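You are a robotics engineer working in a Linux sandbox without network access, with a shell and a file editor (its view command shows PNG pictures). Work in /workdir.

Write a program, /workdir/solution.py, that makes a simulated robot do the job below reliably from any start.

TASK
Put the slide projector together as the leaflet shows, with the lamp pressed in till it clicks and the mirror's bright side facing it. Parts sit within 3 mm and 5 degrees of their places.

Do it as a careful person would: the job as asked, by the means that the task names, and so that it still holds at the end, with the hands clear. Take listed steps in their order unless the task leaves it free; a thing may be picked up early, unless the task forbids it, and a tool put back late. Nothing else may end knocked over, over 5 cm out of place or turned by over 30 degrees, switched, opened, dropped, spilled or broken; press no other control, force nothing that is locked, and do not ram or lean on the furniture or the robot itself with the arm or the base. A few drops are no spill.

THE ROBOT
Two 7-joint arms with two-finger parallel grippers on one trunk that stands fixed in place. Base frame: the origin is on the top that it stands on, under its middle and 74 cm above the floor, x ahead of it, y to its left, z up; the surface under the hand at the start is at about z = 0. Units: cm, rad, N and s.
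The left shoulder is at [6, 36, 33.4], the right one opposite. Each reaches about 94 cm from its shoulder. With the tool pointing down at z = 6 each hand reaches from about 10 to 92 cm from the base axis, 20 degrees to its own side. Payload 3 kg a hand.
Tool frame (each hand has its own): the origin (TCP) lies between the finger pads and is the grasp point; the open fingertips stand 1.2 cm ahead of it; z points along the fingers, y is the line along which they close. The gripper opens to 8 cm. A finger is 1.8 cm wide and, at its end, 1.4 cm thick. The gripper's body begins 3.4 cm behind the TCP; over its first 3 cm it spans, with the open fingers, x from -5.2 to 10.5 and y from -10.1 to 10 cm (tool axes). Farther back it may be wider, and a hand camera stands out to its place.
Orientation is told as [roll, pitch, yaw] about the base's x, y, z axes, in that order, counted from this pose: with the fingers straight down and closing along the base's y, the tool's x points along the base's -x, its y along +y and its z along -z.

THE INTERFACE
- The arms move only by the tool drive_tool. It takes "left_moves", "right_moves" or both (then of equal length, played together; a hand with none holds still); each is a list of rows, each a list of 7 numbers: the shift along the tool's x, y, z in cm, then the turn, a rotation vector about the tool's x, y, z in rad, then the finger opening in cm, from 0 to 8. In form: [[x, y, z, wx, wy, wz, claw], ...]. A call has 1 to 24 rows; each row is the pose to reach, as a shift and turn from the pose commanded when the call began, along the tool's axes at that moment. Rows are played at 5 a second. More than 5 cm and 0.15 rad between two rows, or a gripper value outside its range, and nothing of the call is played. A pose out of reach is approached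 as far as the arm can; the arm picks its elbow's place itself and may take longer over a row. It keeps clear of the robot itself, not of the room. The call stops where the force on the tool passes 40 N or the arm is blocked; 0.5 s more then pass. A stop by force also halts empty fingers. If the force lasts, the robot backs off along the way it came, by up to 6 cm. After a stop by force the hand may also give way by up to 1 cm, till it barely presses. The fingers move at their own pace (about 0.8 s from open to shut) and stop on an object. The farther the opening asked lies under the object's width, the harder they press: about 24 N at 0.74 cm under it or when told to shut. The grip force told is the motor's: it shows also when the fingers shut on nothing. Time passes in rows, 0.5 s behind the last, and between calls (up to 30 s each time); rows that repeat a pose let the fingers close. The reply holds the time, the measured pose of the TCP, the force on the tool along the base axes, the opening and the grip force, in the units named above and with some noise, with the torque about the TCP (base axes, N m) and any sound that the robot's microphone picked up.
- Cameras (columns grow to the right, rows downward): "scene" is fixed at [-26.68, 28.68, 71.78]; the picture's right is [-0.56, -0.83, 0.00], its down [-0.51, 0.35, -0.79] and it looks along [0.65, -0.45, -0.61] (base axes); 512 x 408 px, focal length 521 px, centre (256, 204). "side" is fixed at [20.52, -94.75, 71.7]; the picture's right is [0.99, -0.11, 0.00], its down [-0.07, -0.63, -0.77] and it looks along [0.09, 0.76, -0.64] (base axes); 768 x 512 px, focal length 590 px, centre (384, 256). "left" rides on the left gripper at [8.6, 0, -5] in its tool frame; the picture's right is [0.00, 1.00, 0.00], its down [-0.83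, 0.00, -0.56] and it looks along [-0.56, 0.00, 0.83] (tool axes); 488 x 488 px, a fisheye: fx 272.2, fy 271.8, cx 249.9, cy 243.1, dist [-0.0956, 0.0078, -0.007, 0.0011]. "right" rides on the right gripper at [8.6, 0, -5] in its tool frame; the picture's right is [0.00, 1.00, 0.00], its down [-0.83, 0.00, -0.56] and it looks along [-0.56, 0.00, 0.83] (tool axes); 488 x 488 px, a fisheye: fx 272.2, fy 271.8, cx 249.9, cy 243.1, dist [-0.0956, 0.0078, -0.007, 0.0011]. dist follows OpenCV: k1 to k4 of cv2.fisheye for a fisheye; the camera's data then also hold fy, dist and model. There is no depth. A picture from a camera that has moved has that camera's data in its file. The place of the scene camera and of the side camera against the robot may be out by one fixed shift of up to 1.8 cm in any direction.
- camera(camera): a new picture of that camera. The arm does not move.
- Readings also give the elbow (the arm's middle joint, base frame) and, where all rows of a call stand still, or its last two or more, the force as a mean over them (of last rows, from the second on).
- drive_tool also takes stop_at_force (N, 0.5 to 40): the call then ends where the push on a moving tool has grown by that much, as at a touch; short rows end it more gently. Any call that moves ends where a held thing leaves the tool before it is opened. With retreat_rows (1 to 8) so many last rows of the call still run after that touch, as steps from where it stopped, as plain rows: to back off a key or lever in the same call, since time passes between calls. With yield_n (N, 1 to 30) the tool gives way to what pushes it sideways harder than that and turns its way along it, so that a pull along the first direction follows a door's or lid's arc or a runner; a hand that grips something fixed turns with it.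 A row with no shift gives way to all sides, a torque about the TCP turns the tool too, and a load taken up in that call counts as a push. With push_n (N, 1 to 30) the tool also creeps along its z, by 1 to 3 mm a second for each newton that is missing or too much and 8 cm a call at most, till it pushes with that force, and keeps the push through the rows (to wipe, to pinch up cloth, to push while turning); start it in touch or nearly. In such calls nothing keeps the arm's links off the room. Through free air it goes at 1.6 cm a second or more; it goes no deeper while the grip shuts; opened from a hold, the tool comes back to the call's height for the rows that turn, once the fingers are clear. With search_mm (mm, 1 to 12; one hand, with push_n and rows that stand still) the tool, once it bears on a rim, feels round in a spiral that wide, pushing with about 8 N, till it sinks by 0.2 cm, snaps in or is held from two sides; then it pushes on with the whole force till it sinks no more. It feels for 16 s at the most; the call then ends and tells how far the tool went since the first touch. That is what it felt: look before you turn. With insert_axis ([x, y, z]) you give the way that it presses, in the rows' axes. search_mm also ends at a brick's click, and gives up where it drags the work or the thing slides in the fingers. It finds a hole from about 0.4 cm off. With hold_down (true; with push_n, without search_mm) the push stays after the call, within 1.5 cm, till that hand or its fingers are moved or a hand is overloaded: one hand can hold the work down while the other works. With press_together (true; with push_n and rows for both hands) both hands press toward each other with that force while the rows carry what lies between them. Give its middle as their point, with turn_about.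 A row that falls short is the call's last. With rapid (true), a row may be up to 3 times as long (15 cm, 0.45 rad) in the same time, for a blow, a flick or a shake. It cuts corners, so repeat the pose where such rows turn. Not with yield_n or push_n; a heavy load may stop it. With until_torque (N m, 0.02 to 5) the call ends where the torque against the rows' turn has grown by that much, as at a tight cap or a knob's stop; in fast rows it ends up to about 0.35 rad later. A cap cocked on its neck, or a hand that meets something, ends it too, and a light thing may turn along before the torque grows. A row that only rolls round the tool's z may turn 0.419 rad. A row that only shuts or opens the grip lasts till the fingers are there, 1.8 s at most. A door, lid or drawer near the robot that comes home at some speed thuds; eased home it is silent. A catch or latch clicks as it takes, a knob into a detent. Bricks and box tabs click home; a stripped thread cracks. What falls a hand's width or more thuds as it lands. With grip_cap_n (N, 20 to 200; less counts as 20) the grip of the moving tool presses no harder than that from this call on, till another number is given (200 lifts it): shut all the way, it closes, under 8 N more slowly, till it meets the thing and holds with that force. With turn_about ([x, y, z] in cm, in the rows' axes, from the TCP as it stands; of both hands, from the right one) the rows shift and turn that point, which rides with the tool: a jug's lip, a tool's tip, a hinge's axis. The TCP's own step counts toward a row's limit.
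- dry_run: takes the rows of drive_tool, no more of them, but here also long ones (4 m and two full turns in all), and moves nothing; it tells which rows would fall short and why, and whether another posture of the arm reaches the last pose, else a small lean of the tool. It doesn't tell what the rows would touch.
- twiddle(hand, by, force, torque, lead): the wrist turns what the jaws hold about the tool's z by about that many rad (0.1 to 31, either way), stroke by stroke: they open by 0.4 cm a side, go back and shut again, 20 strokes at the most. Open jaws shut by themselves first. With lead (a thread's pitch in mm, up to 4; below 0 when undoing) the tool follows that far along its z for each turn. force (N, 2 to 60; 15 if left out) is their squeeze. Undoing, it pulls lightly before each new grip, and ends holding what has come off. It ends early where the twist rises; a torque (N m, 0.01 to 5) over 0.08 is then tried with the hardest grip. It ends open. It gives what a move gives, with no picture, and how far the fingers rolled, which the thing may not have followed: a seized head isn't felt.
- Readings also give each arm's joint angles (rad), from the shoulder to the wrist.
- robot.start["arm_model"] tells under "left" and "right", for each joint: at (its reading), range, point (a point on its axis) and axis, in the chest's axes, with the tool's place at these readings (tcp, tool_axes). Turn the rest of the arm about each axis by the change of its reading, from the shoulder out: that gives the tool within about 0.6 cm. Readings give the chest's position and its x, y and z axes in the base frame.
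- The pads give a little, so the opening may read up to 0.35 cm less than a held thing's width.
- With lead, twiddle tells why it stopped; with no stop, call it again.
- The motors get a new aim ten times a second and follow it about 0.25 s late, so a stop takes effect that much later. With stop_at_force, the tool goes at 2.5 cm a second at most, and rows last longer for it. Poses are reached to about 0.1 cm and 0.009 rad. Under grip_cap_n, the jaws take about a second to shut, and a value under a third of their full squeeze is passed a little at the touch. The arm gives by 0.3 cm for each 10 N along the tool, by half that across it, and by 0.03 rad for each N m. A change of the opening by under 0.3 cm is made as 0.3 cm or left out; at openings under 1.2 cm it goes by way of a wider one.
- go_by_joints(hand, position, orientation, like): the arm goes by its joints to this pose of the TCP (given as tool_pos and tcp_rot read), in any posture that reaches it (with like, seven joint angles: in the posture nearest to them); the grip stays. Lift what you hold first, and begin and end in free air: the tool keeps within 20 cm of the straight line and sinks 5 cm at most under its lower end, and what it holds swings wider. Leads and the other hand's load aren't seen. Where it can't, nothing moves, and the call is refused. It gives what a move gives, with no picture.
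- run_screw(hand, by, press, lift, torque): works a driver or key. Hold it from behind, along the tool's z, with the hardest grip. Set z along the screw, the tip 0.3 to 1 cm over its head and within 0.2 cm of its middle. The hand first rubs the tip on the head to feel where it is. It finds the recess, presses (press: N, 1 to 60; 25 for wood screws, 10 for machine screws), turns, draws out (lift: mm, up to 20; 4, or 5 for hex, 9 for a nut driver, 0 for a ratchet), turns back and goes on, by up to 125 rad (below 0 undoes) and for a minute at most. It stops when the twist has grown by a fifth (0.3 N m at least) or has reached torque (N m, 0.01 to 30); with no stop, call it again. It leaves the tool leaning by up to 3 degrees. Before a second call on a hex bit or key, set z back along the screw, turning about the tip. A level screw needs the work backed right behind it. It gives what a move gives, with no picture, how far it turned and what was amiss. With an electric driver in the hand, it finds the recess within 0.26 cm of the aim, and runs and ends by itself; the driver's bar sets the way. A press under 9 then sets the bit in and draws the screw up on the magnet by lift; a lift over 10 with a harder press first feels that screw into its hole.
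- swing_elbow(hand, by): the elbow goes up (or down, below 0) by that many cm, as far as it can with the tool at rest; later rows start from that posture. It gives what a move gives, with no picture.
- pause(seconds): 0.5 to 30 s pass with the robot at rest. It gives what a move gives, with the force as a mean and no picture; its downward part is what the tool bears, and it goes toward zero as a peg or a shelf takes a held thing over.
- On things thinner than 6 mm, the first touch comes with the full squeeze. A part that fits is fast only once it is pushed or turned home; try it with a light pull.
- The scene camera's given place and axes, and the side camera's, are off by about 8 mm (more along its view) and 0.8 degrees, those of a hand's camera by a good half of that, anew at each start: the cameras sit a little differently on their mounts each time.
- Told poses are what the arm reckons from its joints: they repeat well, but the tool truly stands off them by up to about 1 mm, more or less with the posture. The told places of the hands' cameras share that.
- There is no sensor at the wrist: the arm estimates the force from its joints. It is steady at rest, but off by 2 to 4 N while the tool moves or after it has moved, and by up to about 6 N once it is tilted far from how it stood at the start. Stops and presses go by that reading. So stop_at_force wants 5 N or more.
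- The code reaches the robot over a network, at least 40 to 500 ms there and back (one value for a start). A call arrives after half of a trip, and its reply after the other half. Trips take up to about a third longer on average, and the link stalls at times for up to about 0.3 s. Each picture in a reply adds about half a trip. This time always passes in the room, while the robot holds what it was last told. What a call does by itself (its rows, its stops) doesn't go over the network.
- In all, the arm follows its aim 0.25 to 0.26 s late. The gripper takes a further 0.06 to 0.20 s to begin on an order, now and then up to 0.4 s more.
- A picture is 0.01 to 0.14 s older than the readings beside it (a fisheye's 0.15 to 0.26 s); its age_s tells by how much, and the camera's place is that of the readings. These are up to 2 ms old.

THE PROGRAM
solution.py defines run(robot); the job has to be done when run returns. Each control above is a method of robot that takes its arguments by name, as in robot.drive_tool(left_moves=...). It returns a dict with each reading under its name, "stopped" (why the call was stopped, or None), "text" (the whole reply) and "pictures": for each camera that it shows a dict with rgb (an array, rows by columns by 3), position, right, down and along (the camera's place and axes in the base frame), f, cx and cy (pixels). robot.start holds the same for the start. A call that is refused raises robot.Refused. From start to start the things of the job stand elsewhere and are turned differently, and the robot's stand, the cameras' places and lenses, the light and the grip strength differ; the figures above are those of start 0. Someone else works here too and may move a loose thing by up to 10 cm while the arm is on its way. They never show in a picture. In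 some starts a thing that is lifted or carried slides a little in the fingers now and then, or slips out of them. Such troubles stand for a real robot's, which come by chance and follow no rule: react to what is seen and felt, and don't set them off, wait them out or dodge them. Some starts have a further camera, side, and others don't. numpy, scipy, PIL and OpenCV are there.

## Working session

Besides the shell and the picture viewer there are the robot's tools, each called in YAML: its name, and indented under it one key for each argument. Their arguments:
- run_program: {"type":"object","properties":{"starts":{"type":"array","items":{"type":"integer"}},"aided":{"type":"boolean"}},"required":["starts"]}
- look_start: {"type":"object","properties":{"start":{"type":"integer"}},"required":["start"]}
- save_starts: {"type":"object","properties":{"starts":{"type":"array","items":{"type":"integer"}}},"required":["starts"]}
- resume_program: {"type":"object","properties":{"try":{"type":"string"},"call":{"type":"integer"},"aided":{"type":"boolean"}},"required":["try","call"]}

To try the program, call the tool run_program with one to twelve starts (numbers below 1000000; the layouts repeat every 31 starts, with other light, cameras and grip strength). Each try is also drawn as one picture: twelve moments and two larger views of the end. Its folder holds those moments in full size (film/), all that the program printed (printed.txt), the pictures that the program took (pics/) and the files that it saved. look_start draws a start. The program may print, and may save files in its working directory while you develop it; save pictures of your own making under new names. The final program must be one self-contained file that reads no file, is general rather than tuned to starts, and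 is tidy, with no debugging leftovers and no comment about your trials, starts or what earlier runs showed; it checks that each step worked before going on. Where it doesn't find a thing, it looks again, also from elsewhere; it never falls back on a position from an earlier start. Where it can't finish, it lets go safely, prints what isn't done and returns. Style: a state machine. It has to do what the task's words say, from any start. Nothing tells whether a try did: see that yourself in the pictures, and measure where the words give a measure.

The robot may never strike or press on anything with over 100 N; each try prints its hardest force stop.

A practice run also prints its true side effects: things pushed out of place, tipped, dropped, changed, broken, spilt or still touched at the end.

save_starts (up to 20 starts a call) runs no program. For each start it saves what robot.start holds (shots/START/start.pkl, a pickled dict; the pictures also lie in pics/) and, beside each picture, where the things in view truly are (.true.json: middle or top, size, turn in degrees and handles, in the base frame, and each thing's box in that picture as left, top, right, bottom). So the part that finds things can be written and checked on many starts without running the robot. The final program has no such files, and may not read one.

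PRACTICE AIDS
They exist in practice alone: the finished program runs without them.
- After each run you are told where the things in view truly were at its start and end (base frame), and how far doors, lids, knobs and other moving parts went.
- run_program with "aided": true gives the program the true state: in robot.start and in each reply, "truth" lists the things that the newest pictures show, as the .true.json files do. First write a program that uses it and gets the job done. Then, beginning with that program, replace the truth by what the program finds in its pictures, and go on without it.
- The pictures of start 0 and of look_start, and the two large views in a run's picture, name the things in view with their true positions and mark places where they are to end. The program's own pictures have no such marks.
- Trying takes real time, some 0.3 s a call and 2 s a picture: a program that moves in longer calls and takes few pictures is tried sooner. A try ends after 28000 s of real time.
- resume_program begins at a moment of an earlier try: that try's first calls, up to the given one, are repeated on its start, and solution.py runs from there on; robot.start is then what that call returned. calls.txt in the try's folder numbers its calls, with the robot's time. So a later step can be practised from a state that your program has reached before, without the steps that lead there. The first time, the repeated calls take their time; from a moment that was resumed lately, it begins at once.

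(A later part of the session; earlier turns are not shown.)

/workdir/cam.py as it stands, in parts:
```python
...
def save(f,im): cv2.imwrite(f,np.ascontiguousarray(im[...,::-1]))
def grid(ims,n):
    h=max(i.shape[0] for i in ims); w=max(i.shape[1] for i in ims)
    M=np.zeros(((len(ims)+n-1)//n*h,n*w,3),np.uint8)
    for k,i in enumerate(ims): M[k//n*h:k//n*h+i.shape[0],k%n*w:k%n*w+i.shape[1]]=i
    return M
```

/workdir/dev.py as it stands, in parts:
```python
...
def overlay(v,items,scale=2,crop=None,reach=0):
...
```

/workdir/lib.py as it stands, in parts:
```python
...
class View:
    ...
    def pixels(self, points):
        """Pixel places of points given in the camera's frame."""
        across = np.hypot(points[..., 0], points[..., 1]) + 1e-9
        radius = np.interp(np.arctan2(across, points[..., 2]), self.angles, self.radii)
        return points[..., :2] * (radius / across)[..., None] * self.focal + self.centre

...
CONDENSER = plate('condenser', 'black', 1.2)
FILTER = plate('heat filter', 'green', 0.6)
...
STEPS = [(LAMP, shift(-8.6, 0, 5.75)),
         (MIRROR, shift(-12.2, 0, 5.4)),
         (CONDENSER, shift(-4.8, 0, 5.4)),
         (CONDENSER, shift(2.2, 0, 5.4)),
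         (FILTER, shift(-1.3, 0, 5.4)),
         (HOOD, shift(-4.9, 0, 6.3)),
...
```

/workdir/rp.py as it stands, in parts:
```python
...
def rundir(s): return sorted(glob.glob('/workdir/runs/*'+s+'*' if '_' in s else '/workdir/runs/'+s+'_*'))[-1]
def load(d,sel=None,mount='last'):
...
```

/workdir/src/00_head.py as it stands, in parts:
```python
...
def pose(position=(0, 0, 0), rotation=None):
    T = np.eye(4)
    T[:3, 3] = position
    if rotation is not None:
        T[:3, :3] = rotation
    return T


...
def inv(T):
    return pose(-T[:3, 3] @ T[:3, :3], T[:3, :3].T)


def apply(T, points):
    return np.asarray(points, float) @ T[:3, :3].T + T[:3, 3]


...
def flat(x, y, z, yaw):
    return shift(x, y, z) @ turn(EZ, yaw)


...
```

```bash
cd /workdir && cat src/40_job.py tail.py rp.py dev.py lg.sh
```

```text
# --------------------------------------------------------------------------
# The job: a state machine. Each state is a method that returns the next one.
# --------------------------------------------------------------------------

# Until the table is surveyed, the arms keep above anything that may stand on it.
ANY_PART = boxes((-20, 80, -100, 50, 0, 11.5))
ANY_LEAFLET = boxes((36, 80, -60, 20, 0, 28))
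LOW_PARTS = boxes((10, 80, -100, 50, 0, 5))
OVERVIEWS = {'left': ((33, 18, 0), (33, -6, 0)), 'right': ((33, -56, 0), (33, -30, 0))}
TROUBLES_PER_STEP = 12


class Job:

    def __init__(self, robot):
        self.arms = Arm(robot, 'left'), Arm(robot, 'right')
        self.arms[0].other, self.arms[1].other = self.arms[::-1]
        self.scene = Scene()
        self.views = []
        self.bed = None
        self.step = 0
        self.part, self.move = None, None
        self.troubles = 0
        self.shunned = collections.Counter()

    def run(self):
        state = self.survey
        while state:
            try:
                state = state()
            except Trouble as trouble:
                print(f'{self.kind.name}: {trouble}')
                self.troubles += 1
                state = self.recover if self.troubles <= TROUBLES_PER_STEP else self.give_up
            except Stuck as reason:
                print(reason)
                state = self.give_up

    @property
    def kind(self):
        return STEPS[min(self.step, len(STEPS) - 1)][0]

    @property
    def goal(self):
        return self.bed.pose @ STEPS[self.step][1]

    # Helpers

    def travel(self, arm, posture, obstacles=None):
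        """Park the other arm, then go to a posture."""
        if obstacles is None:
            obstacles = joined([self.scene.obstacles(arm.held), LOW_PARTS])
        for mover, goal in ((arm.other, PARKED[arm.other.side]), (arm, posture)):
            if np.abs(mover.joints - goal).max() > 0.1 or mover is arm:
                mover.travel(goal, obstacles)

    def look_at(self, point, distance, arms=None, dislike=lambda camera: 0, obstacles=None):
        """A view of a point by the arm that gets there most easily."""
        if obstacles is None:
            obstacles = joined([self.scene.obstacles(), ANY_PART])
        options = [(arm.viewpoint(np.array(point, float), distance, obstacles, dislike), arm) for arm in arms or self.arms]
        options = [(*found, arm) for found, arm in options if found]
        if not options:
            raise Trouble('there is no place to look from')
        _, posture, arm = min(options, key=lambda option: option[0])
        self.travel(arm, posture, obstacles)
        return arm.look()

    def planner(self, part, *left_out):
        return Planner(self.arms, part.kind, self.scene.obstacles(part, *left_out), self.shunned)

    def places(self, part):
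        """The part's poses in the projector."""
        goal = next(goal for kind, goal in STEPS[self.step:] if kind is part.kind)
        return [(0, self.bed.pose @ goal @ twin) for twin in part.kind.twins]

    def plan(self, part, *left_out):
        """The best move for a part, to its place or else to a better spot; None if there is none."""
        planner, places = self.planner(part, *left_out), self.places(part)
        options = [planner.move(part.pose, places)]
        if not options[0] or options[0][0] > 7:
            relay = planner.relay(part.pose, places, self.scene.clear_spots(planner.obstacles, self.bed.pose))
            options.append(relay and (relay[0] + 3, relay[1]))
        return min(filter(None, options), key=lambda option: option[0], default=(0, None))[1]

    # States

    def survey(self):
        """Look over the table with both hands, and find the leaflet and the bed."""
        obstacles = joined([ANY_PART, ANY_LEAFLET])
        for arm in self.arms:
            arm.drive(shift(z=max(0, 37 - arm.tool[2, 3])) @ arm.aim, step=4.5)
        self.scene, self.views = Scene(), []
        for arm in self.arms:
            for point in OVERVIEWS[arm.side]:
                toward = lambda camera: 3 * np.linalg.norm(unit(camera[:3, 3] - point) - (0.3, 0, 0.95))
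                self.views.append(self.look_at(point, 44 + 3 * self.troubles, [arm], toward, obstacles))
        if not (self.scene.find(LEAFLET, self.views) and self.scene.find(BED, self.views)):
            raise Trouble('the leaflet or the bed is not in sight')
        return self.calibrate

    def calibrate(self):
        """Look at the bed from several sides: that tells how it stands and how each camera sits."""
        leaflet, bed = self.scene.things
        near = {arm: [] for arm in self.arms[::-1]}
        for arm, views in near.items():
            alike = lambda camera: sum(4 * max(0, 1.4 - gap(camera, view.pose)[1]) ** 2 for view in views)
            while len(views) < 3:
                views.append(self.look_at(bed.pose[:3, 3] + 3 * EZ, 22, [arm], alike))

        def fit(arm, T):
            arm.mount, spread = np.eye(4), [1, 1, 0.01, 0.001, 0.001, 0.1]
            T, _ = refine(BED.shape, T, near[arm], [leaflet], spread, reaches=(14, 10, 6, 4), calibrate=True)
            views = near[arm] + [view for view in self.views if view.arm is arm]
            return refine(BED.shape, T, views, [leaflet], spread, reaches=(4, 2.5, 1.5, 1.5), calibrate=True)

        start = max(bed.pose, bed.pose @ HALF_TURN, key=lambda T: sum(fit(arm, T)[1] for arm in self.arms))
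        poses, qualities = zip(*(fit(arm, start) for arm in self.arms))
        if min(qualities) < 0.3 or gap(*poses)[0] > 0.6:
            raise Trouble('the bed does not fit the pictures')
        bed.pose = between(*poses, 0.5)
        leaflet.pose, _ = refine(LEAFLET.shape, leaflet.pose, self.views, [bed], [1, 1, 0.1, 0.005, 0.005, 0.05])
        self.bed = bed
        return self.take_stock

    def take_stock(self):
        """Find the parts and their boards in the overviews."""
        find = lambda kind, area=WORK_AREA: self.scene.find(kind, self.views, area)
        find(HOOD)
        plates = [plate for plate in map(find, (MIRROR, FILTER, CARRIER, CONDENSER, CONDENSER)) if plate]
        if plates:
            find(GLASS_BOARD, around(np.median([plate.pose[:3, 3] for plate in plates], axis=0), 9))
        for kind in (HOOD_BOARD, BARREL, LAMP):
            find(kind)
        return self.choose

    def choose(self):
        """Take up the next step of the leaflet, and plan the move for its part."""
        if self.step == len(STEPS):
            return self.finish
        parts = self.scene.loose(self.kind)
        if not parts:
            return self.seek
        for self.part in parts:
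            self.move = self.plan(self.part)
            if self.move:
                return self.approach
        return self.make_room

    def seek(self):
        """Look for the missing part: first where it was last, then all over the table."""
        points = [self.part.pose[:3, 3] * (1, 1, 0)] * 2 if self.part and self.part.kind is self.kind else []
        points += [self.bed.pose[:3, 3] + (x, y, 0) for y in (25, 0, -25, 45, -45) for x in (10, -8)]
        views = []
        for point in points:
            alike = lambda camera: sum(0.3 * max(0, 14 - gap(camera, view.pose)[0]) for view in views)
            views.append(self.look_at(point, 28, dislike=alike))
            self.scene.update(views[-1])
            if self.scene.loose(self.kind) or self.scene.find(self.kind, views[-2:], around(point, 24), self.kind.rests):
                return self.choose
        raise Trouble('it is nowhere to be seen')

    def make_room(self):
        """The part is boxed in: set a neighbour aside."""
        neighbours = [thing for thing in self.scene.loose() if 0 < gap(thing.pose, self.part.pose)[0] < 18]
        for neighbour in sorted(neighbours, key=lambda thing: gap(thing.pose, self.part.pose)[0]):
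            if self.plan(self.part, neighbour):
                planner = self.planner(neighbour)
                spots = self.scene.clear_spots(self.scene.obstacles(), self.bed.pose)
                relay = planner.relay(neighbour.pose, self.places(neighbour), spots)
                if relay:
                    self.part, self.move = neighbour, relay[1]
                    return self.approach
        raise Trouble('no grasp reaches it')

    def approach(self):
        """Go above the part and look whether the plan still holds."""
        arm, take, before = self.move.arm, self.move.take, self.part.pose
        self.travel(arm, take.posture)
        arm.set_jaws(take.opening)
        self.scene.update(arm.look())
        if self.part not in self.scene.things:
            raise Trouble('it is no longer where it was')
        distance, angle = gap(before, self.part.pose)
        take = take.moved_to(self.part.pose @ inv(before) @ take.poses[-1])
        if distance > 1.5 or angle > 0.3 or not self.planner(self.part).still_clear(take):
            raise Trouble('it lies otherwise than planned for')
        if not arm.can_drive(take.poses):
            self.shunned[arm.side, id(self.move.grasp)] += 5
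            raise Trouble('the arm does not reach that grasp')
        self.move = self.move._replace(take=take)
        return self.grasp

    def grasp(self):
        """Go down, shut the jaws, check the width and lift."""
        arm, grasp, (hover, above, contact) = self.move.arm, self.move.grasp, self.move.take.poses
        self.shunned[arm.side, id(grasp)] += 1
        arm.drive(hover)
        if not (arm.drive(above, step=0.5, stop_at_force=9) and arm.drive(contact, step=0.25, stop_at_force=9)):
            if gap(arm.tool, contact)[0] > 0.5:
                raise Trouble('the hand met something on its way down')
        arm.set_jaws(0)
        least = min(grasp.width, 0.8 * self.part.kind.girth) if grasp.rough else grasp.width
        if not least - 0.4 < arm.width < grasp.width + 0.6:
            arm.set_jaws(self.move.take.opening)
            raise Trouble('the jaws missed it')
        arm.held, arm.grip = self.part, inv(grasp.pose)
        self.shunned[arm.side, id(grasp)] -= 1
        if not (arm.drive(above, step=1) and arm.drive(hover, step=2)):
            raise Trouble('the lift was stopped')
        return self.carry

    def carry(self):
        self.travel(self.move.arm, self.move.put.posture)
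        return self.lower

    def lower(self):
        """See how the part sits in the fingers, line it up and lower it till it rests."""
        arm, part, put, target = self.move.arm, self.part, self.move.put, self.move.target
        view = arm.look()
        spread = [0.4, 0.03, 0.4, 0.01, 0.2, 0.3 if self.move.grasp.rough else 0.01]
        matcher = Matcher(part.kind.shape, [view], self.scene.others(part))
        T, merit = matcher.settle(part.pose, spread, arm.tool)
        arm.grip = inv(arm.tool) @ T
        part.pose = T
        if self.move.final:
            before = self.bed.pose
            local, _ = refine(BED.shape, before, [view], self.scene.others(self.bed), [0.2, 0.2, 0.02, 0.001, 0.001, 0.004],
                              reaches=(3, 2, 1.5))
            target = local @ inv(before) @ target
        put = put.moved_to(target @ inv(arm.grip))
        hover, above, contact = put.poses
        arm.drive(hover)
        arm.drive(shift(z=-0.4) @ contact, step=0.4, stop_at_force=8)
        if arm.tool[2, 3] - contact[2, 3] > 0.35 + (part.kind is LAMP) * 0.4:
            arm.drive(hover)
            raise Trouble('it does not go in')
        self.move = self.move._replace(put=put)
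        return self.release

    def release(self):
        arm, put = self.move.arm, self.move.put
        arm.held = None
        arm.set_jaws(put.opening)
        arm.drive(put.poses[0], step=1.5)
        self.part.pose, self.part.views = squared(self.part.kind, self.move.target), []
        return self.inspect if self.move.final else self.choose

    def inspect(self):
        self.scene.follow(self.part, self.move.arm.look())
        self.part.fitted, self.part.pose = True, self.goal
        return self.press if self.kind is LAMP else self.advance

    def press(self):
        """Press the lamp home with the shut fingertips."""
        planner = self.planner(self.part)
        tip = Grasp(frame((0, 0, 4.55), -EZ, EX), 0, 0)
        options = [(planner.put(arm, tip, self.places(self.part)), arm) for arm in self.arms]
        (_, (way, _)), arm = min((option for option in options if option[0]), key=lambda option: option[0][0])
        self.travel(arm, way.posture)
        arm.set_jaws(0)
        arm.drive(way.poses[1])
        arm.drive(shift(z=-1.5) @ way.poses[2], step=0.15, stop_at_force=32)
        arm.drive(way.poses[0])
        return self.advance

    def advance(self):
        print(f'{self.kind.name}: fitted')
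        self.step, self.troubles = self.step + 1, 0
        return self.choose

    def recover(self):
        """After a trouble: go on with a part that is still held, else lift the hand and look again."""
        if not self.bed:
            return self.survey
        for arm in self.arms:
            if arm.held and arm.width > 0.3:
                return self.carry
            if arm.held:
                self.scene.things.remove(arm.held)
                arm.held = None
            if arm.tool[2, 3] < 10:
                arm.drive(shift(z=10 - arm.tool[2, 3]) @ arm.aim, step=1)
        return self.choose

    def finish(self):
        self.travel(self.arms[0], PARKED['left'])
        print('The projector is assembled.')

    def give_up(self):
        print('Not done:', ', '.join(kind.name for kind, _ in STEPS[self.step:]))


def run(robot):
    Job(robot).run()

# ---- development wrapper ----
import pickle, time, sys
np.set_printoptions(precision=2,suppress=True,linewidth=200)
LOG=open('log.txt','w'); NV=[0]; STATE=['']; JOB=[None]; TRUTH={}
def log(*a): print(*a,file=LOG,flush=True)
class Spy:
    def __init__(s,r): s.r=r; s.start=r.start; s.Refused=r.Refused; s.n=0
    def __getattr__(s,n):
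        def f(**kw):
            try: rep=getattr(s.r,n)(**kw)
            except s.r.Refused as e: log('   REFUSED',n,str(e)[:200]); raise
            s.n+=1
            if 'truth' in rep: TRUTH['t']=rep['truth']
            if n=='dry_run':
                if 'short' in rep['text']: log('   dry',rep['text'][:250])
            elif n!='camera':
                side=kw.get('hand') or ('left' if 'left_moves' in kw else 'right'); g=lambda k:np.array(rep[side+'_'+k])
                extra={k:v for k,v in rep.items() if not k.startswith(('left','right','chest','text','pictures','truth')) and k not in('t','stops so far') and v}; extra={k:(v[:14]+v[v.find('hand)')+5:][:int(70)] if k=='stopped' else v) for k,v in extra.items()}
                log('   #%d %s %s t%.0f'%(s.n,n[:5],side[0],rep['t']),g('tool_pos'),'F',g('wrist_force').round(0),'w',g('grip_width'),{k:v for k,v in kw.items() if k not in('hand','position','orientation','like') and not k.endswith('moves')} or '',extra or '')
            return rep
        return f
_View=View.__init__
def _view(self,arm,pic):
    _View(self,arm,pic); j=JOB[0]; self.n=NV[0]
    pickle.dump(dict(pic=pic,side=arm.side,tool=arm.tool,q=arm.joints,oq=arm.other.joints,width=arm.width,mount=arm.mount,truth=TRUTH.get('t'),step=j.step,
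        things=[(t.kind.name,t.pose,t.fitted) for t in j.scene.things],held=arm.held and arm.held.kind.name,grip=arm.grip),open(f'v{NV[0]:03d}_{STATE[0]}.pkl','wb')); log('   view',NV[0]); NV[0]+=1
View.__init__=_view
_settle=Matcher.settle
def _s(self,T,spread,about=None,**k):
    r=_settle(self,T,spread,about,**k)
    if sys._getframe(1).f_code.co_name not in('<genexpr>',) or sys._getframe(2).f_code.co_name!='search':
        nm=[x.name for x in(BED,LAMP,HOOD,BARREL,MIRROR,CONDENSER,FILTER,CARRIER) if x.shape is self.shape]
        A=pose(T[:3,3]) if about is None else about
        log('      settle',nm,'%.2f'%r[1],r[0][:3,3],untwist(inv(A)@r[0]@inv(T)@A))
    return r
Matcher.settle=_s
_search=Matcher.search
def _se(self,kind,rests,area):
    t0=time.process_time(); T,m=_search(self,kind,rests,area); log('      search',kind.name,'%.2f'%m,T is not None and (T[:3,3],T[:3,kind.axis]),'%.0fs'%(time.process_time()-t0)); return T,m
Matcher.search=_se
_bs=bright_side
def bright_side(*a):
    r=_bs(*a); log('      bright %.2f'%r); return r
def _wrap(name):
    f=getattr(Job,name)
    def g(self):
        STATE[0]=name.replace('_',''); log(name,self.kind.name,'cpu %.0f'%time.process_time())
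        try: r=f(self)
        except Trouble as e: log('TROUBLE',e); raise
        if name in('choose','make_room') and r.__name__=='approach':
            m=self.move; log('   move',self.part.kind.name,m.arm.side,'final' if m.final else 'relay','w',m.grasp.width,'rough'*m.grasp.rough,m.grasp.pose[:3,3],m.grasp.pose[:3,2],'take',m.take.poses[-1][:3,3],m.take.poses[-1][:3,2],m.take.opening,'put',m.put.poses[-1][:3,3],m.put.poses[-1][:3,2],m.put.opening)
        if name=='calibrate': log('   bed',self.bed.pose[:3,3],heading(self.bed.pose[:,0]),[untwist(a.mount) for a in self.arms])
        return r
    g.__name__=name; setattr(Job,name,g)
for _n in list(vars(Job))[list(vars(Job)).index('survey'):]:
    if not _n.startswith('_'): _wrap(_n)
def run(robot):
    JOB[0]=Job(Spy(robot)); JOB[0].run()
from dev import *
import glob,sys
BYNAME={k.name:k for k in KINDS.values()}
def rundir(s): return sorted(glob.glob('/workdir/runs/*'+s+'*' if '_' in s else '/workdir/runs/'+s+'_*'))[-1]
def load(d,sel=None,mount='last'):
    fr=FR(num(d)); A={k:Arm(fr,k) for k in('left','right')}; A['left'].other,A['right'].other=A['right'],A['left']; V=[]
    fs=sorted(glob.glob(d+'/v*.pkl')); R=[pickle.load(open(f,'rb')) for f in fs]
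    for n,(f,r) in enumerate(zip(fs,R)):
        if sel is not None and n not in sel: continue
        a=A[r['side']]; a.tool,a.joints,a.width=r['tool'],r['q'],r['width']; a.other.joints=r['oq']; a.other.tool=a.other.chain.tool(r['oq'])
        v=View(a,r['pic']); v.tag=f.split('_')[-1][:-4]; v.side=r['side']; v.n=n; v.r=r
        v.things=[Thing(BYNAME[k],P,[],ft) for k,P,ft in r['things']]; V.append(v)
    if mount=='last':
        for r in R: A[r['side']].mount=r['mount']
    return A,V
def show(V,scale=1,n=4,crop=None,things=True,f='view/sheet.png'):
    ims=[]
    for v in V:
        im=overlay(v,v.things if things is True else things or [],scale,crop); cv2.putText(im,'%d %s'%(v.n,v.tag),(5,18),0,.6,(255,255,0),2); ims.append(im)
    save(f,grid(ims,n))
if __name__=='__main__':
    d=rundir(sys.argv[1]); A,V=load(d,eval(sys.argv[2])); sc=float(sys.argv[3]) if len(sys.argv)>3 else 1
    show(V,sc,int(4/sc),things=len(sys.argv)<5)
import lib as S, pickle, numpy as np, cv2, math, time
from lib import *
from data import *
from cam import save, grid
np.set_printoptions(precision=3,suppress=True,linewidth=200)
class FR:
    def __init__(s,n): s.start=pickle.load(open(f'/workdir/shots/{n%31}/start.pkl','rb'))
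KINDS=dict(bed=BED,leaflet=LEAFLET,lamp=LAMP,hood=HOOD,barrel=BARREL,mirror=MIRROR,condenser=CONDENSER,filter=FILTER,carrier=CARRIER,hood_board=HOOD_BOARD,glass_board=GLASS_BOARD)
SHAPES={k:v.shape for k,v in KINDS.items()}
def Th(name,T):
    t=Thing(KINDS[name],T,[]); t.name=name; return t
def num(d): return int(d.split('start')[-1])
def session(d,cal=True):
    fr=FR(num(d)); A={k:Arm(fr,k) for k in('left','right')}; A['left'].other,A['right'].other=A['right'],A['left']
    V=[]
    for r in views(d):
        a=A[r['side']]; a.tool,a.joints,a.width=r['tool'],r['q'],r['width']; a.other.joints=r['oq']; a.other.tool=a.other.chain.tool(r['oq'])
        v=View(a,r['pic']); v.tag=r['tag']; v.side=r['side']; V.append(v)
    if cal:
        M=pickle.load(open('/workdir/mounts.pkl','rb'))[num(d)]
        for k in A: A[k].mount=M[k]
    return A,V
NAMES={'lamp mirror':'mirror','condenser lens':'condenser','heat filter':'filter','slide carrier':'carrier','lens barrel':'barrel','lamp hood':'hood','projector lamp':'lamp','projector leaflet':'leaflet','projector hood board':'hood_board','projector glass board':'glass_board','projector bed':'bed'}
def true_things(d):
    out=[]
    for n,ts in truth(d).items():
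        if n not in NAMES: continue
        for t in ts:
            k=NAMES[n]; c=t['centre']; y=math.radians(t['yaw'])
            if k in('bed','hood_board','glass_board'): T=flat(c[0],c[1],0,y)
            elif k=='leaflet': T=flat(c[0],c[1],0,y+math.pi/2)@shift(-9.65)
            elif k=='hood': T=flat(c[0],c[1],c[2]-1.15,y)
            elif k in('barrel','lamp'): T=flat(*c,y)@turn(EY,math.pi/2)
            else: T=flat(c[0],c[1],c[2]-.5,y)
            th=Th(k,T); th.t=t; out.append(th)
    return out
def overlay(v,items,scale=2,crop=None,reach=0):
    im=cv2.resize(v.rgb.clip(0,255).astype(np.uint8),None,fx=scale,fy=scale,interpolation=cv2.INTER_CUBIC)
    for th in items:
        P,px,ac,col=v.outline(th.kind.shape,th.pose,[o for o in items if o is not th])
        for p in px: cv2.circle(im,tuple((((p+.5)*scale-.5)*16).astype(int)),12,(0,255,255),-1,cv2.LINE_AA,4)
        if reach and len(px):
            off,cl=v.find_edges(px,ac,col,reach)
            for p,c in zip(px+off[:,None]*ac,cl):
                if c>.1: cv2.circle(im,tuple((((p+.5)*scale-.5)*16).astype(int)),12,(255,0,int(255*c)),-1,cv2.LINE_AA,4)
    if crop is not None:
        u=(v.pixels(apply(inv(v.pose),crop[0]))*scale).astype(int); r=crop[1]*scale
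        im=cv2.copyMakeBorder(im,r,r,r,r,0); u=u.clip(0,488*scale); im=im[u[1]:u[1]+2*r,u[0]:u[0]+2*r]
    return np.ascontiguousarray(im)
#!/bin/bash
# lg.sh RUN [from-pattern] [lines]
d=$(ls -d /workdir/runs/$1* | tail -1)
grep -v "go_by.*0$\|go_by.*[0-9]  $" $d/log.txt | awk -v p="${2:-.}" 'f||$0~p{f=1;print}' | sed 's/  */ /g; s/array//g; s/\[ /[/g; s/ \]/]/g; s/stop_at_force/saf/; s/-0\. /0 /g; s/0\. /0 /g; s/-*0\.\]/0]/g' | cut -c1-${W:-200} | head -${3:-80}
```

```bash
cd /workdir && ls; ls runs runs/014 | head -120; cat shots/7/pics/000_side.true.json 2>/dev/null | head -c 5000
```

```text
ba.py
base.py
c1.py
c2.py
c3.py
c4.py
c5.py
c6.py
c7.py
cal0_left.npy
cal0_left2.npy
cal0_right.npy
cam.py
data.py
dev.py
exp1.py
exp2.py
exp3.py
exp4.py
exp5.py
expbase.py
fit.pkl
fitlab.py
kin0.py
lay.pkl
lay.py
lg.sh
lib.py
ls_true.py
mk.sh
mounts.pkl
o0.txt
o1.txt
p1.py
p2.py
p3.py
pics
rp.py
runs
sheet.py
shots
solution.py
src
st.py
st2.py
start0
t1.py
t2.py
t3.py
t4.py
t5.py
t6.py
t7.py
t8.py
tail.py
tints.pkl
top.py
tp.py
view
runs:
003_start0
004_start0
005_start0
006_start2
007_start6
007_start9
008_start0
008_start1
008_start6
008_start9
009_start10
009_start12
009_start14
009_start15
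009_start17
009_start18
009_start20
009_start3
009_start4
009_start5
009_start7
009_start8
010_start9
011_start9
012_start7
013_start7
014_start7
{"time_s": 0.0, "things": [{"name": "lamp mirror", "centre": [42.7, 16.5, 4.3], "size": [0.8, 5.6, 7.0], "yaw": -90.0, "tilt": 0, "foot_top_z": [0.8, 7.8], "box": [553, 239, 584, 283]}, {"name": "condenser lens", "centre": [42.7, 8.5, 4.3], "size": [1.2, 5.6, 7.0], "yaw": -90.0, "tilt": 0, "foot_top_z": [0.8, 7.8], "box": [517, 254, 548, 300]}, {"name": "heat filter", "centre": [33.7, 16.5, 4.3], "size": [0.6, 5.6, 7.0], "yaw": -90.0, "tilt": 0, "foot_top_z": [0.8, 7.8], "box": [524, 209, 550, 250]}, {"name": "condenser lens", "centre": [33.7, 8.5, 4.3], "size": [1.2, 5.6, 7.0], "yaw": -90.0, "tilt": 0, "foot_top_z": [0.8, 7.8], "box": [488, 222, 515, 266]}, {"name": "slide carrier", "centre": [24.7, 8.5, 4.3], "size": [0.9, 5.6, 7.0], "yaw": -90.0, "tilt": 0, "foot_top_z": [0.8, 7.8], "box": [462, 194, 485, 235]}, {"name": "lens barrel", "centre": [44.2, -25.7, 2.1], "size": [6.8, 4.3, 4.3], "yaw": 90.0, "tilt": 1, "foot_top_z": [-0.1, 4.3], "box": [334, 347, 384, 389]}, {"name": "lamp hood", "centre": [44.9, -54.0, 5.8], "size": [17.1, 7.0, 10.1], "yaw": -15.0, "tilt": 0, "foot_top_z": [0.8, 10.9], "box": [136, 375, 208, 512]}, {"name": "projector lamp", "centre": [48.3, 25.2, 1.3], "size": [2.6, 2.6, 6.7], "yaw": 100.0, "tilt": 90, "foot_top_z": [-0.4, 3.0], "box": [605, 259, 642, 288]}, {"name": "projector leaflet", "centre": [60.1, -14.8, 13.3], "size": [42.0, 19.3, 26.5], "yaw": -91.0, "tilt": 0, "foot_top_z": [0.0, 26.5], "box": [316, 284, 669, 512]}, {"name": "projector bed", "centre": [33.7, -15.0, 2.9], "size": [31.0, 11.0, 5.7], "yaw": -90.0, "tilt": 0, "foot_top_z": [0.0, 5.7], "box": [315, 247, 479, 362]}, {"name":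 "projector hood board", "centre": [31.5, -47.0, 1.7], "size": [20.0, 30.0, 3.4], "yaw": -97.0, "tilt": 0, "foot_top_z": [0.0, 3.4], "box": [127, 284, 288, 460]}, {"name": "projector glass board", "centre": [33.7, 12.5, 1.1], "size": [16.0, 30.0, 2.2], "yaw": -90.0, "tilt": 0, "foot_top_z": [0.0, 2.2], "box": [437, 189, 604, 323]}]}ls: cannot access 'runs/014': No such file or directory
```

```bash
cd /workdir && ls runs/014_start7 | head -100; ./lg.sh 014 "choose heat" 60
```

```text
calls.txt
film
film.png
log.txt
pics
printed.txt
solution.py
v000_survey.pkl
v001_survey.pkl
v002_survey.pkl
v003_survey.pkl
v004_calibrate.pkl
v005_calibrate.pkl
v006_calibrate.pkl
v007_calibrate.pkl
v008_calibrate.pkl
v009_calibrate.pkl
v010_approach.pkl
v011_lower.pkl
v012_inspect.pkl
v013_approach.pkl
v014_lower.pkl
v015_inspect.pkl
v016_approach.pkl
v017_lower.pkl
v018_inspect.pkl
v019_seek.pkl
v020_approach.pkl
v021_approach.pkl
v022_lower.pkl
v023_inspect.pkl
v024_approach.pkl
v025_lower.pkl
v026_lower.pkl
v027_lower.pkl
v028_lower.pkl
v029_lower.pkl
v030_lower.pkl
v031_lower.pkl
v032_lower.pkl
v033_lower.pkl
v034_lower.pkl
v035_lower.pkl
v036_lower.pkl
v037_lower.pkl
choose heat filter cpu 37
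 move heat filter right final w 5.6 [0 0 2.] [0 0 -1.] take [33.67 16.51 5.77] [0.01 -0.02 -1.] 7.3999999999999995 put [33.69 -13.74 7.47] [0 0 -1.] 6.6
approach heat filter cpu 38
 #141 go_by l t220 [47.01 -0.07 34.95] F [-1. -1. 0] w 6.6 {'stops so far': '1, the hardest at 40 N'}
 #142 go_by l t222 [45.69 20.76 49.69] F [0 -1. 1.] w 6.6 {'stops so far': '1, the hardest at 40 N'}
 #143 go_by r t225 [49.47 -2.31 28.83] F [-1. -1. -2.] w 6.6 {'stops so far': '1, the hardest at 40 N'}
 #144 go_by r t226 [33.67 16.45 13.73] F [2. 0 -2.] w 6.6 {'stops so far': '1, the hardest at 40 N'}
 #145 drive r t228 [33.62 16.53 13.79] F [2. 1. -1.] w 7.41 {'stops so far': '1, the hardest at 40 N'}
 #146 drive r t229 [33.63 16.52 13.79] F [2. 0 -1.] w 7.41 {'stops so far': '1, the hardest at 40 N'}
 view 24
 settle ['heat filter'] 0.64 [33.76 16.41 3.76] [0.07 -0.06 -0.01 0.01 0.01 -0.01]
 settle ['heat filter'] 0.64 [33.76 16.42 3.75] [-0.03 -0.04 0.02 0.01 0.01 -0.01]
 settle ['heat filter'] 0.60 [33.73 16.49 3.64] [0.02 0 0 0 0 0]
 settle ['slide carrier'] 0.71 [24.72 8.42 3.87] [0.01 -0.14 -0.01 0 0.01 -0.01]
 settle ['slide carrier'] 0.71 [24.71 8.42 3.88] [0.24 0.03 -0.04 0.01 0 -0.04]
 settle ['slide carrier'] 0.69 [24.62 8.46 3.74] [0 -0.01 0 0 0 0]
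grasp heat filter cpu 38
 #149 drive r t230 [33.73 16.52 13.63] F [2. 0 0] w 7.41 {'stops so far': '1, the hardest at 40 N'}
 #150 drive r t234 [33.71 16.46 7.64] F [0 0 0] w 7.41 {'saf': 9} {'stops so far': '1, the hardest at 40 N'}
 #151 drive r t236 [33.7 16.48 5.67] F [0 0 1.] w 7.41 {'saf': 9} {'stops so far': '1, the hardest at 40 N'}
 #152 drive r t237 [33.7 16.48 5.67] F [0 0 1.] w 5.59 {'stops so far': '1, the hardest at 40 N'}
 #153 drive r t238 [33.72 16.49 7.61] F [1. 0 -2.] w 5.61 {'stops so far': '1, the hardest at 40 N'}
 #154 drive r t239 [33.68 16.5 13.6] F [2. 0 -2.] w 5.5 {'stops so far': '1, the hardest at 40 N'}
carry heat filter cpu 38
 #155 go_by r t241 [36.91 5.59 21.11] F [0 1. -2.] w 5.5 {'stops so far': '1, the hardest at 40 N'}
 #156 go_by r t242 [47.6 -0.24 36.25] F [0 0 -1.] w 5.5 {'stops so far': '1, the hardest at 40 N'}
 #157 go_by r t244 [33.69 -13.78 15.94] F [0 1. 0] w 5.5 {'stops so far': '1, the hardest at 40 N'}
lower heat filter cpu 38
 #158 drive r t244 [33.72 -13.74 15.97] F [0 1. 0] w 5.5 {'stops so far': '1, the hardest at 40 N'}
 view 25
 settle ['heat filter'] 0.31 [33.78 -13.76 14.02] [0.02 -0.04 -0.05 0.01 0 0]
 #160 drive r t245 [33.73 -13.73 15.95] F [0 1. 0] w 5.5 {'stops so far': '1, the hardest at 40 N'}
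 #161 drive r t250 [33.75 -13.68 9.2] F [0 -1. 1.] w 5.5 {'saf': 8} {'stopped': "stopped in row 19 (right hand): the force on the tool changed by as much as was asked; the commanded pose now lies on t
 #162 drive r t251 [33.67 -13.74 15.96] F [1. -1. -2.] w 5.5 {'stops so far': '1, the hardest at 40 N'}
TROUBLE it does not go in
recover heat filter cpu 39
carry heat filter cpu 39
 #163 go_by r t252 [33.68 -13.74 15.95] F [2. 0 -2.] w 5.5 {'stops so far': '1, the hardest at 40 N'}
lower heat filter cpu 39
 #164 drive r t252 [33.68 -13.74 15.94] F [2. 0 -2.] w 5.5 {'stops so far': '1, the hardest at 40 N'}
 view 26
 settle ['heat filter'] 0.32 [33.76 -13.76 13.96] [-0.01 -0.02 0.04 0 0.01 0]
 #166 drive r t254 [33.68 -13.74 15.93] F [1. 0 -2.] w 5.5 {'stops so far': '1, the hardest at 40 N'}
 #167 drive r t258 [33.71 -13.76 9.19] F [1. -1. 1.] w 5.5 {'saf': 8} {'stopped': "stopped in row 19 (right hand): the force on the tool changed by as much as was asked; the commanded pose now lies on
 #168 drive r t259 [33.7 -13.93 15.96] F [1. 1. -2.] w 5.5 {'stops so far': '1, the hardest at 40 N'}
TROUBLE it does not go in
recover heat filter cpu 39
carry heat filter cpu 39
 #169 go_by r t260 [33.72 -13.73 16.02] F [2. -2. 0] w 5.5 {'stops so far': '1, the hardest at 40 N'}
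lower heat filter cpu 39
 #170 drive r t261 [33.69 -13.75 15.97] F [1. -1. 0] w 5.5 {'stops so far': '1, the hardest at 40 N'}
 view 27
 settle ['heat filter'] 0.32 [33.79 -13.76 13.95] [-0.05 -0.01 0.03 0 0.02 0]
 #172 drive r t262 [33.64 -13.88 15.94] F [2. -1. -1.] w 5.5 {'stops so far': '1, the hardest at 40 N'}
 #173 drive r t266 [33.71 -13.8 9.12] F [1. 0 1.] w 5.5 {'saf': 8} {'stopped': "stopped in row 20 (right hand): the force on the tool changed by as much as was asked; the commanded pose now lies on th
 #174 drive r t267 [33.61 -13.94 15.98] F [-1. -1. -2.] w 5.5 {'stops so far': '1, the hardest at 40 N'}
TROUBLE it does not go in
recover heat filter cpu 39
carry heat filter cpu 39
 #175 go_by r t268 [33.74 -13.74 16.] F [0 0 -1.] w 5.5 {'stops so far': '1, the hardest at 40 N'}
```

View /workdir/start0/pics/000_scene.png

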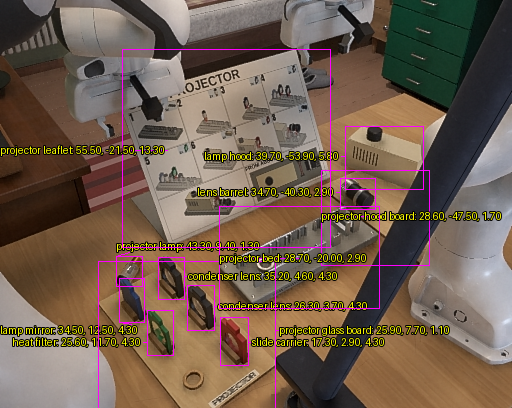

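```bash
cd /workdir && cat > t9.py <<'EOF'
from rp import *
d=rundir('014'); A,V=load(d,[4,5,6,7,8,9,11,14,17])
B=flat(33.7,-15,0,-math.pi/2)
def rect(v,z,x0=-16,x1=16,y0=-6,y1=6,s=50):
    xs=np.arange(x0,x1,1/s); ys=np.arange(y1,y0,-1/s)
    g=np.stack(np.meshgrid(xs,ys),-1); P=np.dstack([g,np.full(g.shape[:2],z)])
    px=v.pixels(apply(inv(v.pose)@B,P.reshape(-1,3))).reshape(g.shape).astype(np.float32)
    im=cv2.remap(v.rgb,px,None,cv2.INTER_CUBIC).clip(0,255).astype(np.uint8)
    for x in range(x0,x1): 
        cv2.line(im,((x-x0)*s,0),((x-x0)*s,12),(255,255,0),1); cv2.putText(im,str(x),((x-x0)*s-8,26),0,.4,(255,255,0),1)
    for k,g in STEPS: cv2.line(im,(int((g[0,3]-x0)*s),int(y1*s)-60),(int((g[0,3]-x0)*s),int(y1*s)+60),(255,0,0),1)
    return im
save('view/sheet.png',np.vstack([rect(v,4.7,y0=-4,y1=4) for v in V[:4]]))
EOF
OMP_NUM_THREADS=1 python3 t9.py
```

```text
(no output)
```

View /workdir/view/sheet.png

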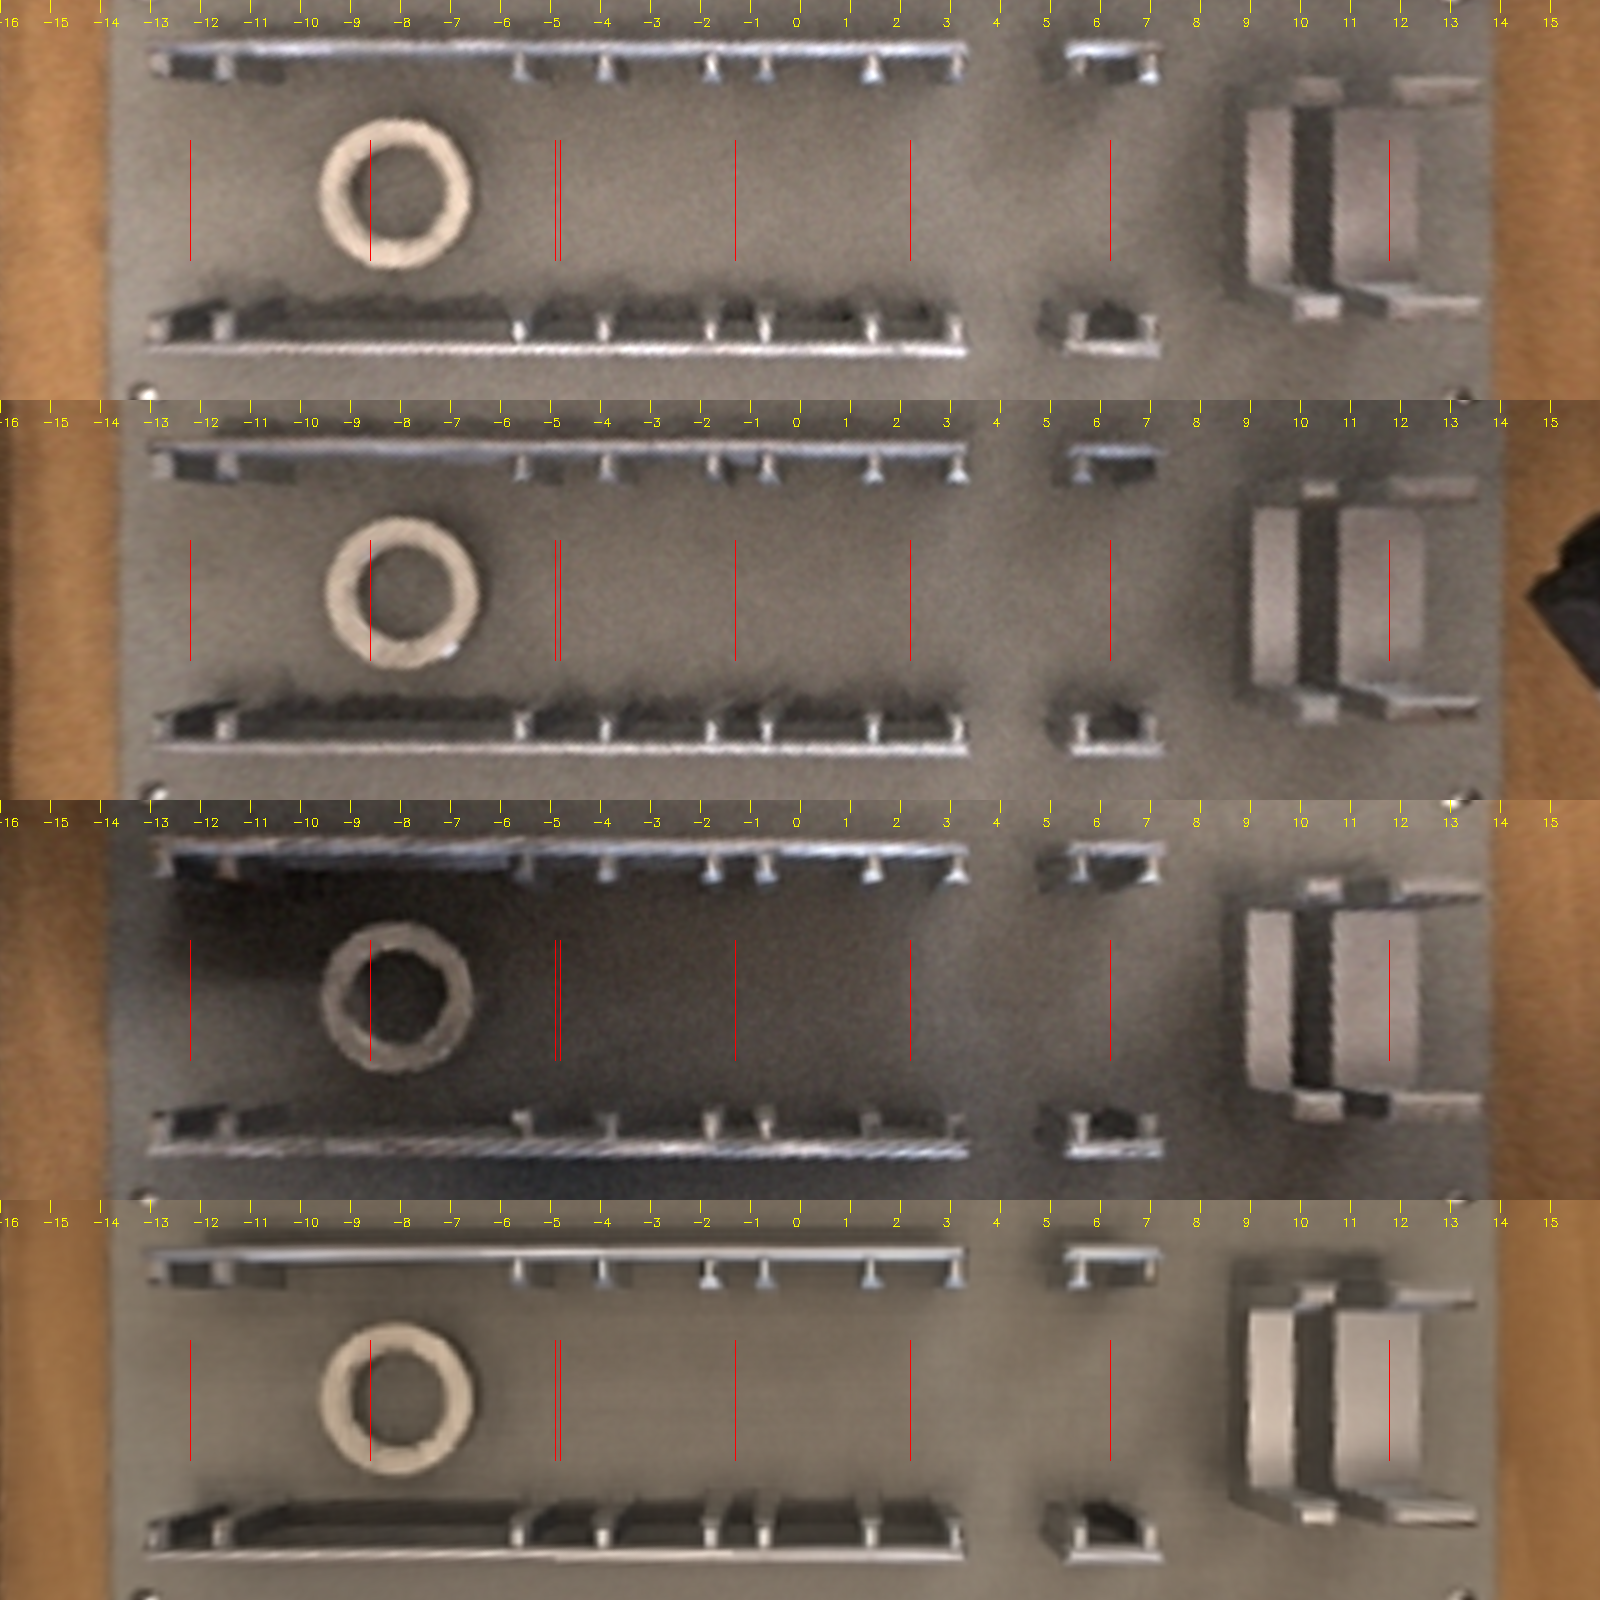

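```bash
cd /workdir && cat runs/014_start7/printed.txt | tail -30; ls runs/014_start7/film runs/014_start7/pics | head -40; grep -n "does not go" -B2 runs/014_start7/log.txt | grep saf -v | head -3; grep "stop_at_force': 8" runs/014_start7/log.txt | cut -c1-75; tail -5 runs/014_start7/calls.txt; grep -n "^161\|^160\|^159" runs/014_start7/calls.txt
```

```text
lamp: fitted
mirror: fitted
condenser: fitted
condenser: it is no longer where it was
condenser: fitted
heat filter: it does not go in
heat filter: it does not go in
heat filter: it does not go in
heat filter: it does not go in
heat filter: it does not go in
heat filter: it does not go in
heat filter: it does not go in
heat filter: it does not go in
heat filter: it does not go in
heat filter: it does not go in
heat filter: it does not go in
heat filter: it does not go in
heat filter: it does not go in
Not done: heat filter, hood, slide carrier, lens barrel
runs/014_start7/film:
00_0s.png
01_19s.png
02_42s.png
03_79s.png
04_97s.png
05_120s.png
06_154s.png
07_182s.png
08_214s.png
09_253s.png
10_317s.png
11_352s.png

runs/014_start7/pics:
000_left.json
000_left.png
000_right.json
000_right.png
000_scene.json
000_scene.png
000_side.json
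000_side.png
007_left.json
007_left.png
010_left.json
010_left.png
015_right.json
015_right.png
019_right.json
019_right.png
023_right.json
023_right.png
026_right.json
026_right.png
030_right.json
030_right.png
037_left.json
037_left.png
041_left.json
380-   #161 drive r t250 [ 33.75 -13.68   9.2 ] F [ 0. -1.  1.] w 5.5 {'stop_at_force': 8} {'stopped': "stopped in row 19 (right hand): the force on the tool changed by as much as was asked; the commanded pose now lies on the row's line, as far along as the tool got", 'stops so far': '1, the hardest at 40 N', 'stopped in row 19 (right hand)': "the force on the tool changed by as much as was asked; the commanded pose now lies on the row's line, as far along as the tool got"}
381-   #162 drive r t251 [ 33.67 -13.74  15.96] F [ 1. -1. -2.] w 5.5  {'stops so far': '1, the hardest at 40 N'}
382:TROUBLE it does not go in
   #57 drive l t97 [34.26 -6.72  7.18] F [-1.  0.  3.] w 2.48 {'stop_at_for
   #86 drive r t144 [33.69 -2.8   7.41] F [ 1. -0.  1.] w 5.59 {'stop_at_fo
   #108 drive l t178 [ 33.69 -10.53   7.54] F [ 0. -2.  2.] w 5.59 {'stop_a
   #136 drive l t214 [ 33.67 -17.4    7.47] F [ 0. -0.  1.] w 5.59 {'stop_a
   #161 drive r t250 [ 33.75 -13.68   9.2 ] F [ 0. -1.  1.] w 5.5 {'stop_at
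   #167 drive r t258 [ 33.71 -13.76   9.19] F [ 1. -1.  1.] w 5.5 {'stop_at
   #173 drive r t266 [ 33.71 -13.8    9.12] F [ 1. -0.  1.] w 5.5 {'stop_at
   #179 drive r t274 [ 33.7  -13.71   9.11] F [ 0. -1. -2.] w 5.5 {'stop_at
   #185 drive r t283 [ 33.72 -13.82   9.1 ] F [ 1. -0. -2.] w 5.5 {'stop_at
   #191 drive r t291 [ 33.74 -13.74   9.05] F [ 1. -1. -1.] w 5.5 {'stop_at
   #197 drive r t300 [ 33.72 -13.81   9.04] F [ 1. -1. -1.] w 5.5 {'stop_at
   #203 drive r t308 [ 33.69 -13.79   9.04] F [ 1. -1. -0.] w 5.5 {'stop_at
   #209 drive r t317 [ 33.73 -13.89   9.01] F [ 1. -2.  0.] w 5.5 {'stop_at
   #215 drive r t325 [ 33.74 -13.85   8.99] F [-0. -0.  0.] w 5.5 {'stop_at
   #221 drive r t334 [ 33.67 -13.87   8.96] F [ 1. -2.  1.] w 5.5 {'stop_at
   #227 drive r t342 [ 33.66 -13.9    8.93] F [ 1. -3.  0.] w 5.5 {'stop_at
   #233 drive r t351 [ 33.68 -13.87   8.93] F [0. 0. 1.] w 5.5 {'stop_at_fo
230 345.3 s drive_tool
231 345.3 s camera
232 346.4 s drive_tool
233 351.0 s drive_tool
234 352.1 s drive_tool
159:159 244.4 s camera
160:160 245.4 s drive_tool
161:161 249.8 s drive_tool
```

```bash
cd /workdir && cat > t9.py <<'EOF'
from rp import *
d=rundir('014'); A,V=load(d,[24,25,30,22])
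ims=[]
for v in V:
    th=[t for t in v.things if t.kind is (CONDENSER if v.n==22 else FILTER)][-1]
    v.rgb=255*(v.rgb/255)**0.6
    ims.append(overlay(v,[],3,(th.pose[:3,3],120)))
save('view/sheet.png',grid(ims,2))
EOF
OMP_NUM_THREADS=1 python3 t9.py
```

```text
(no output)
```

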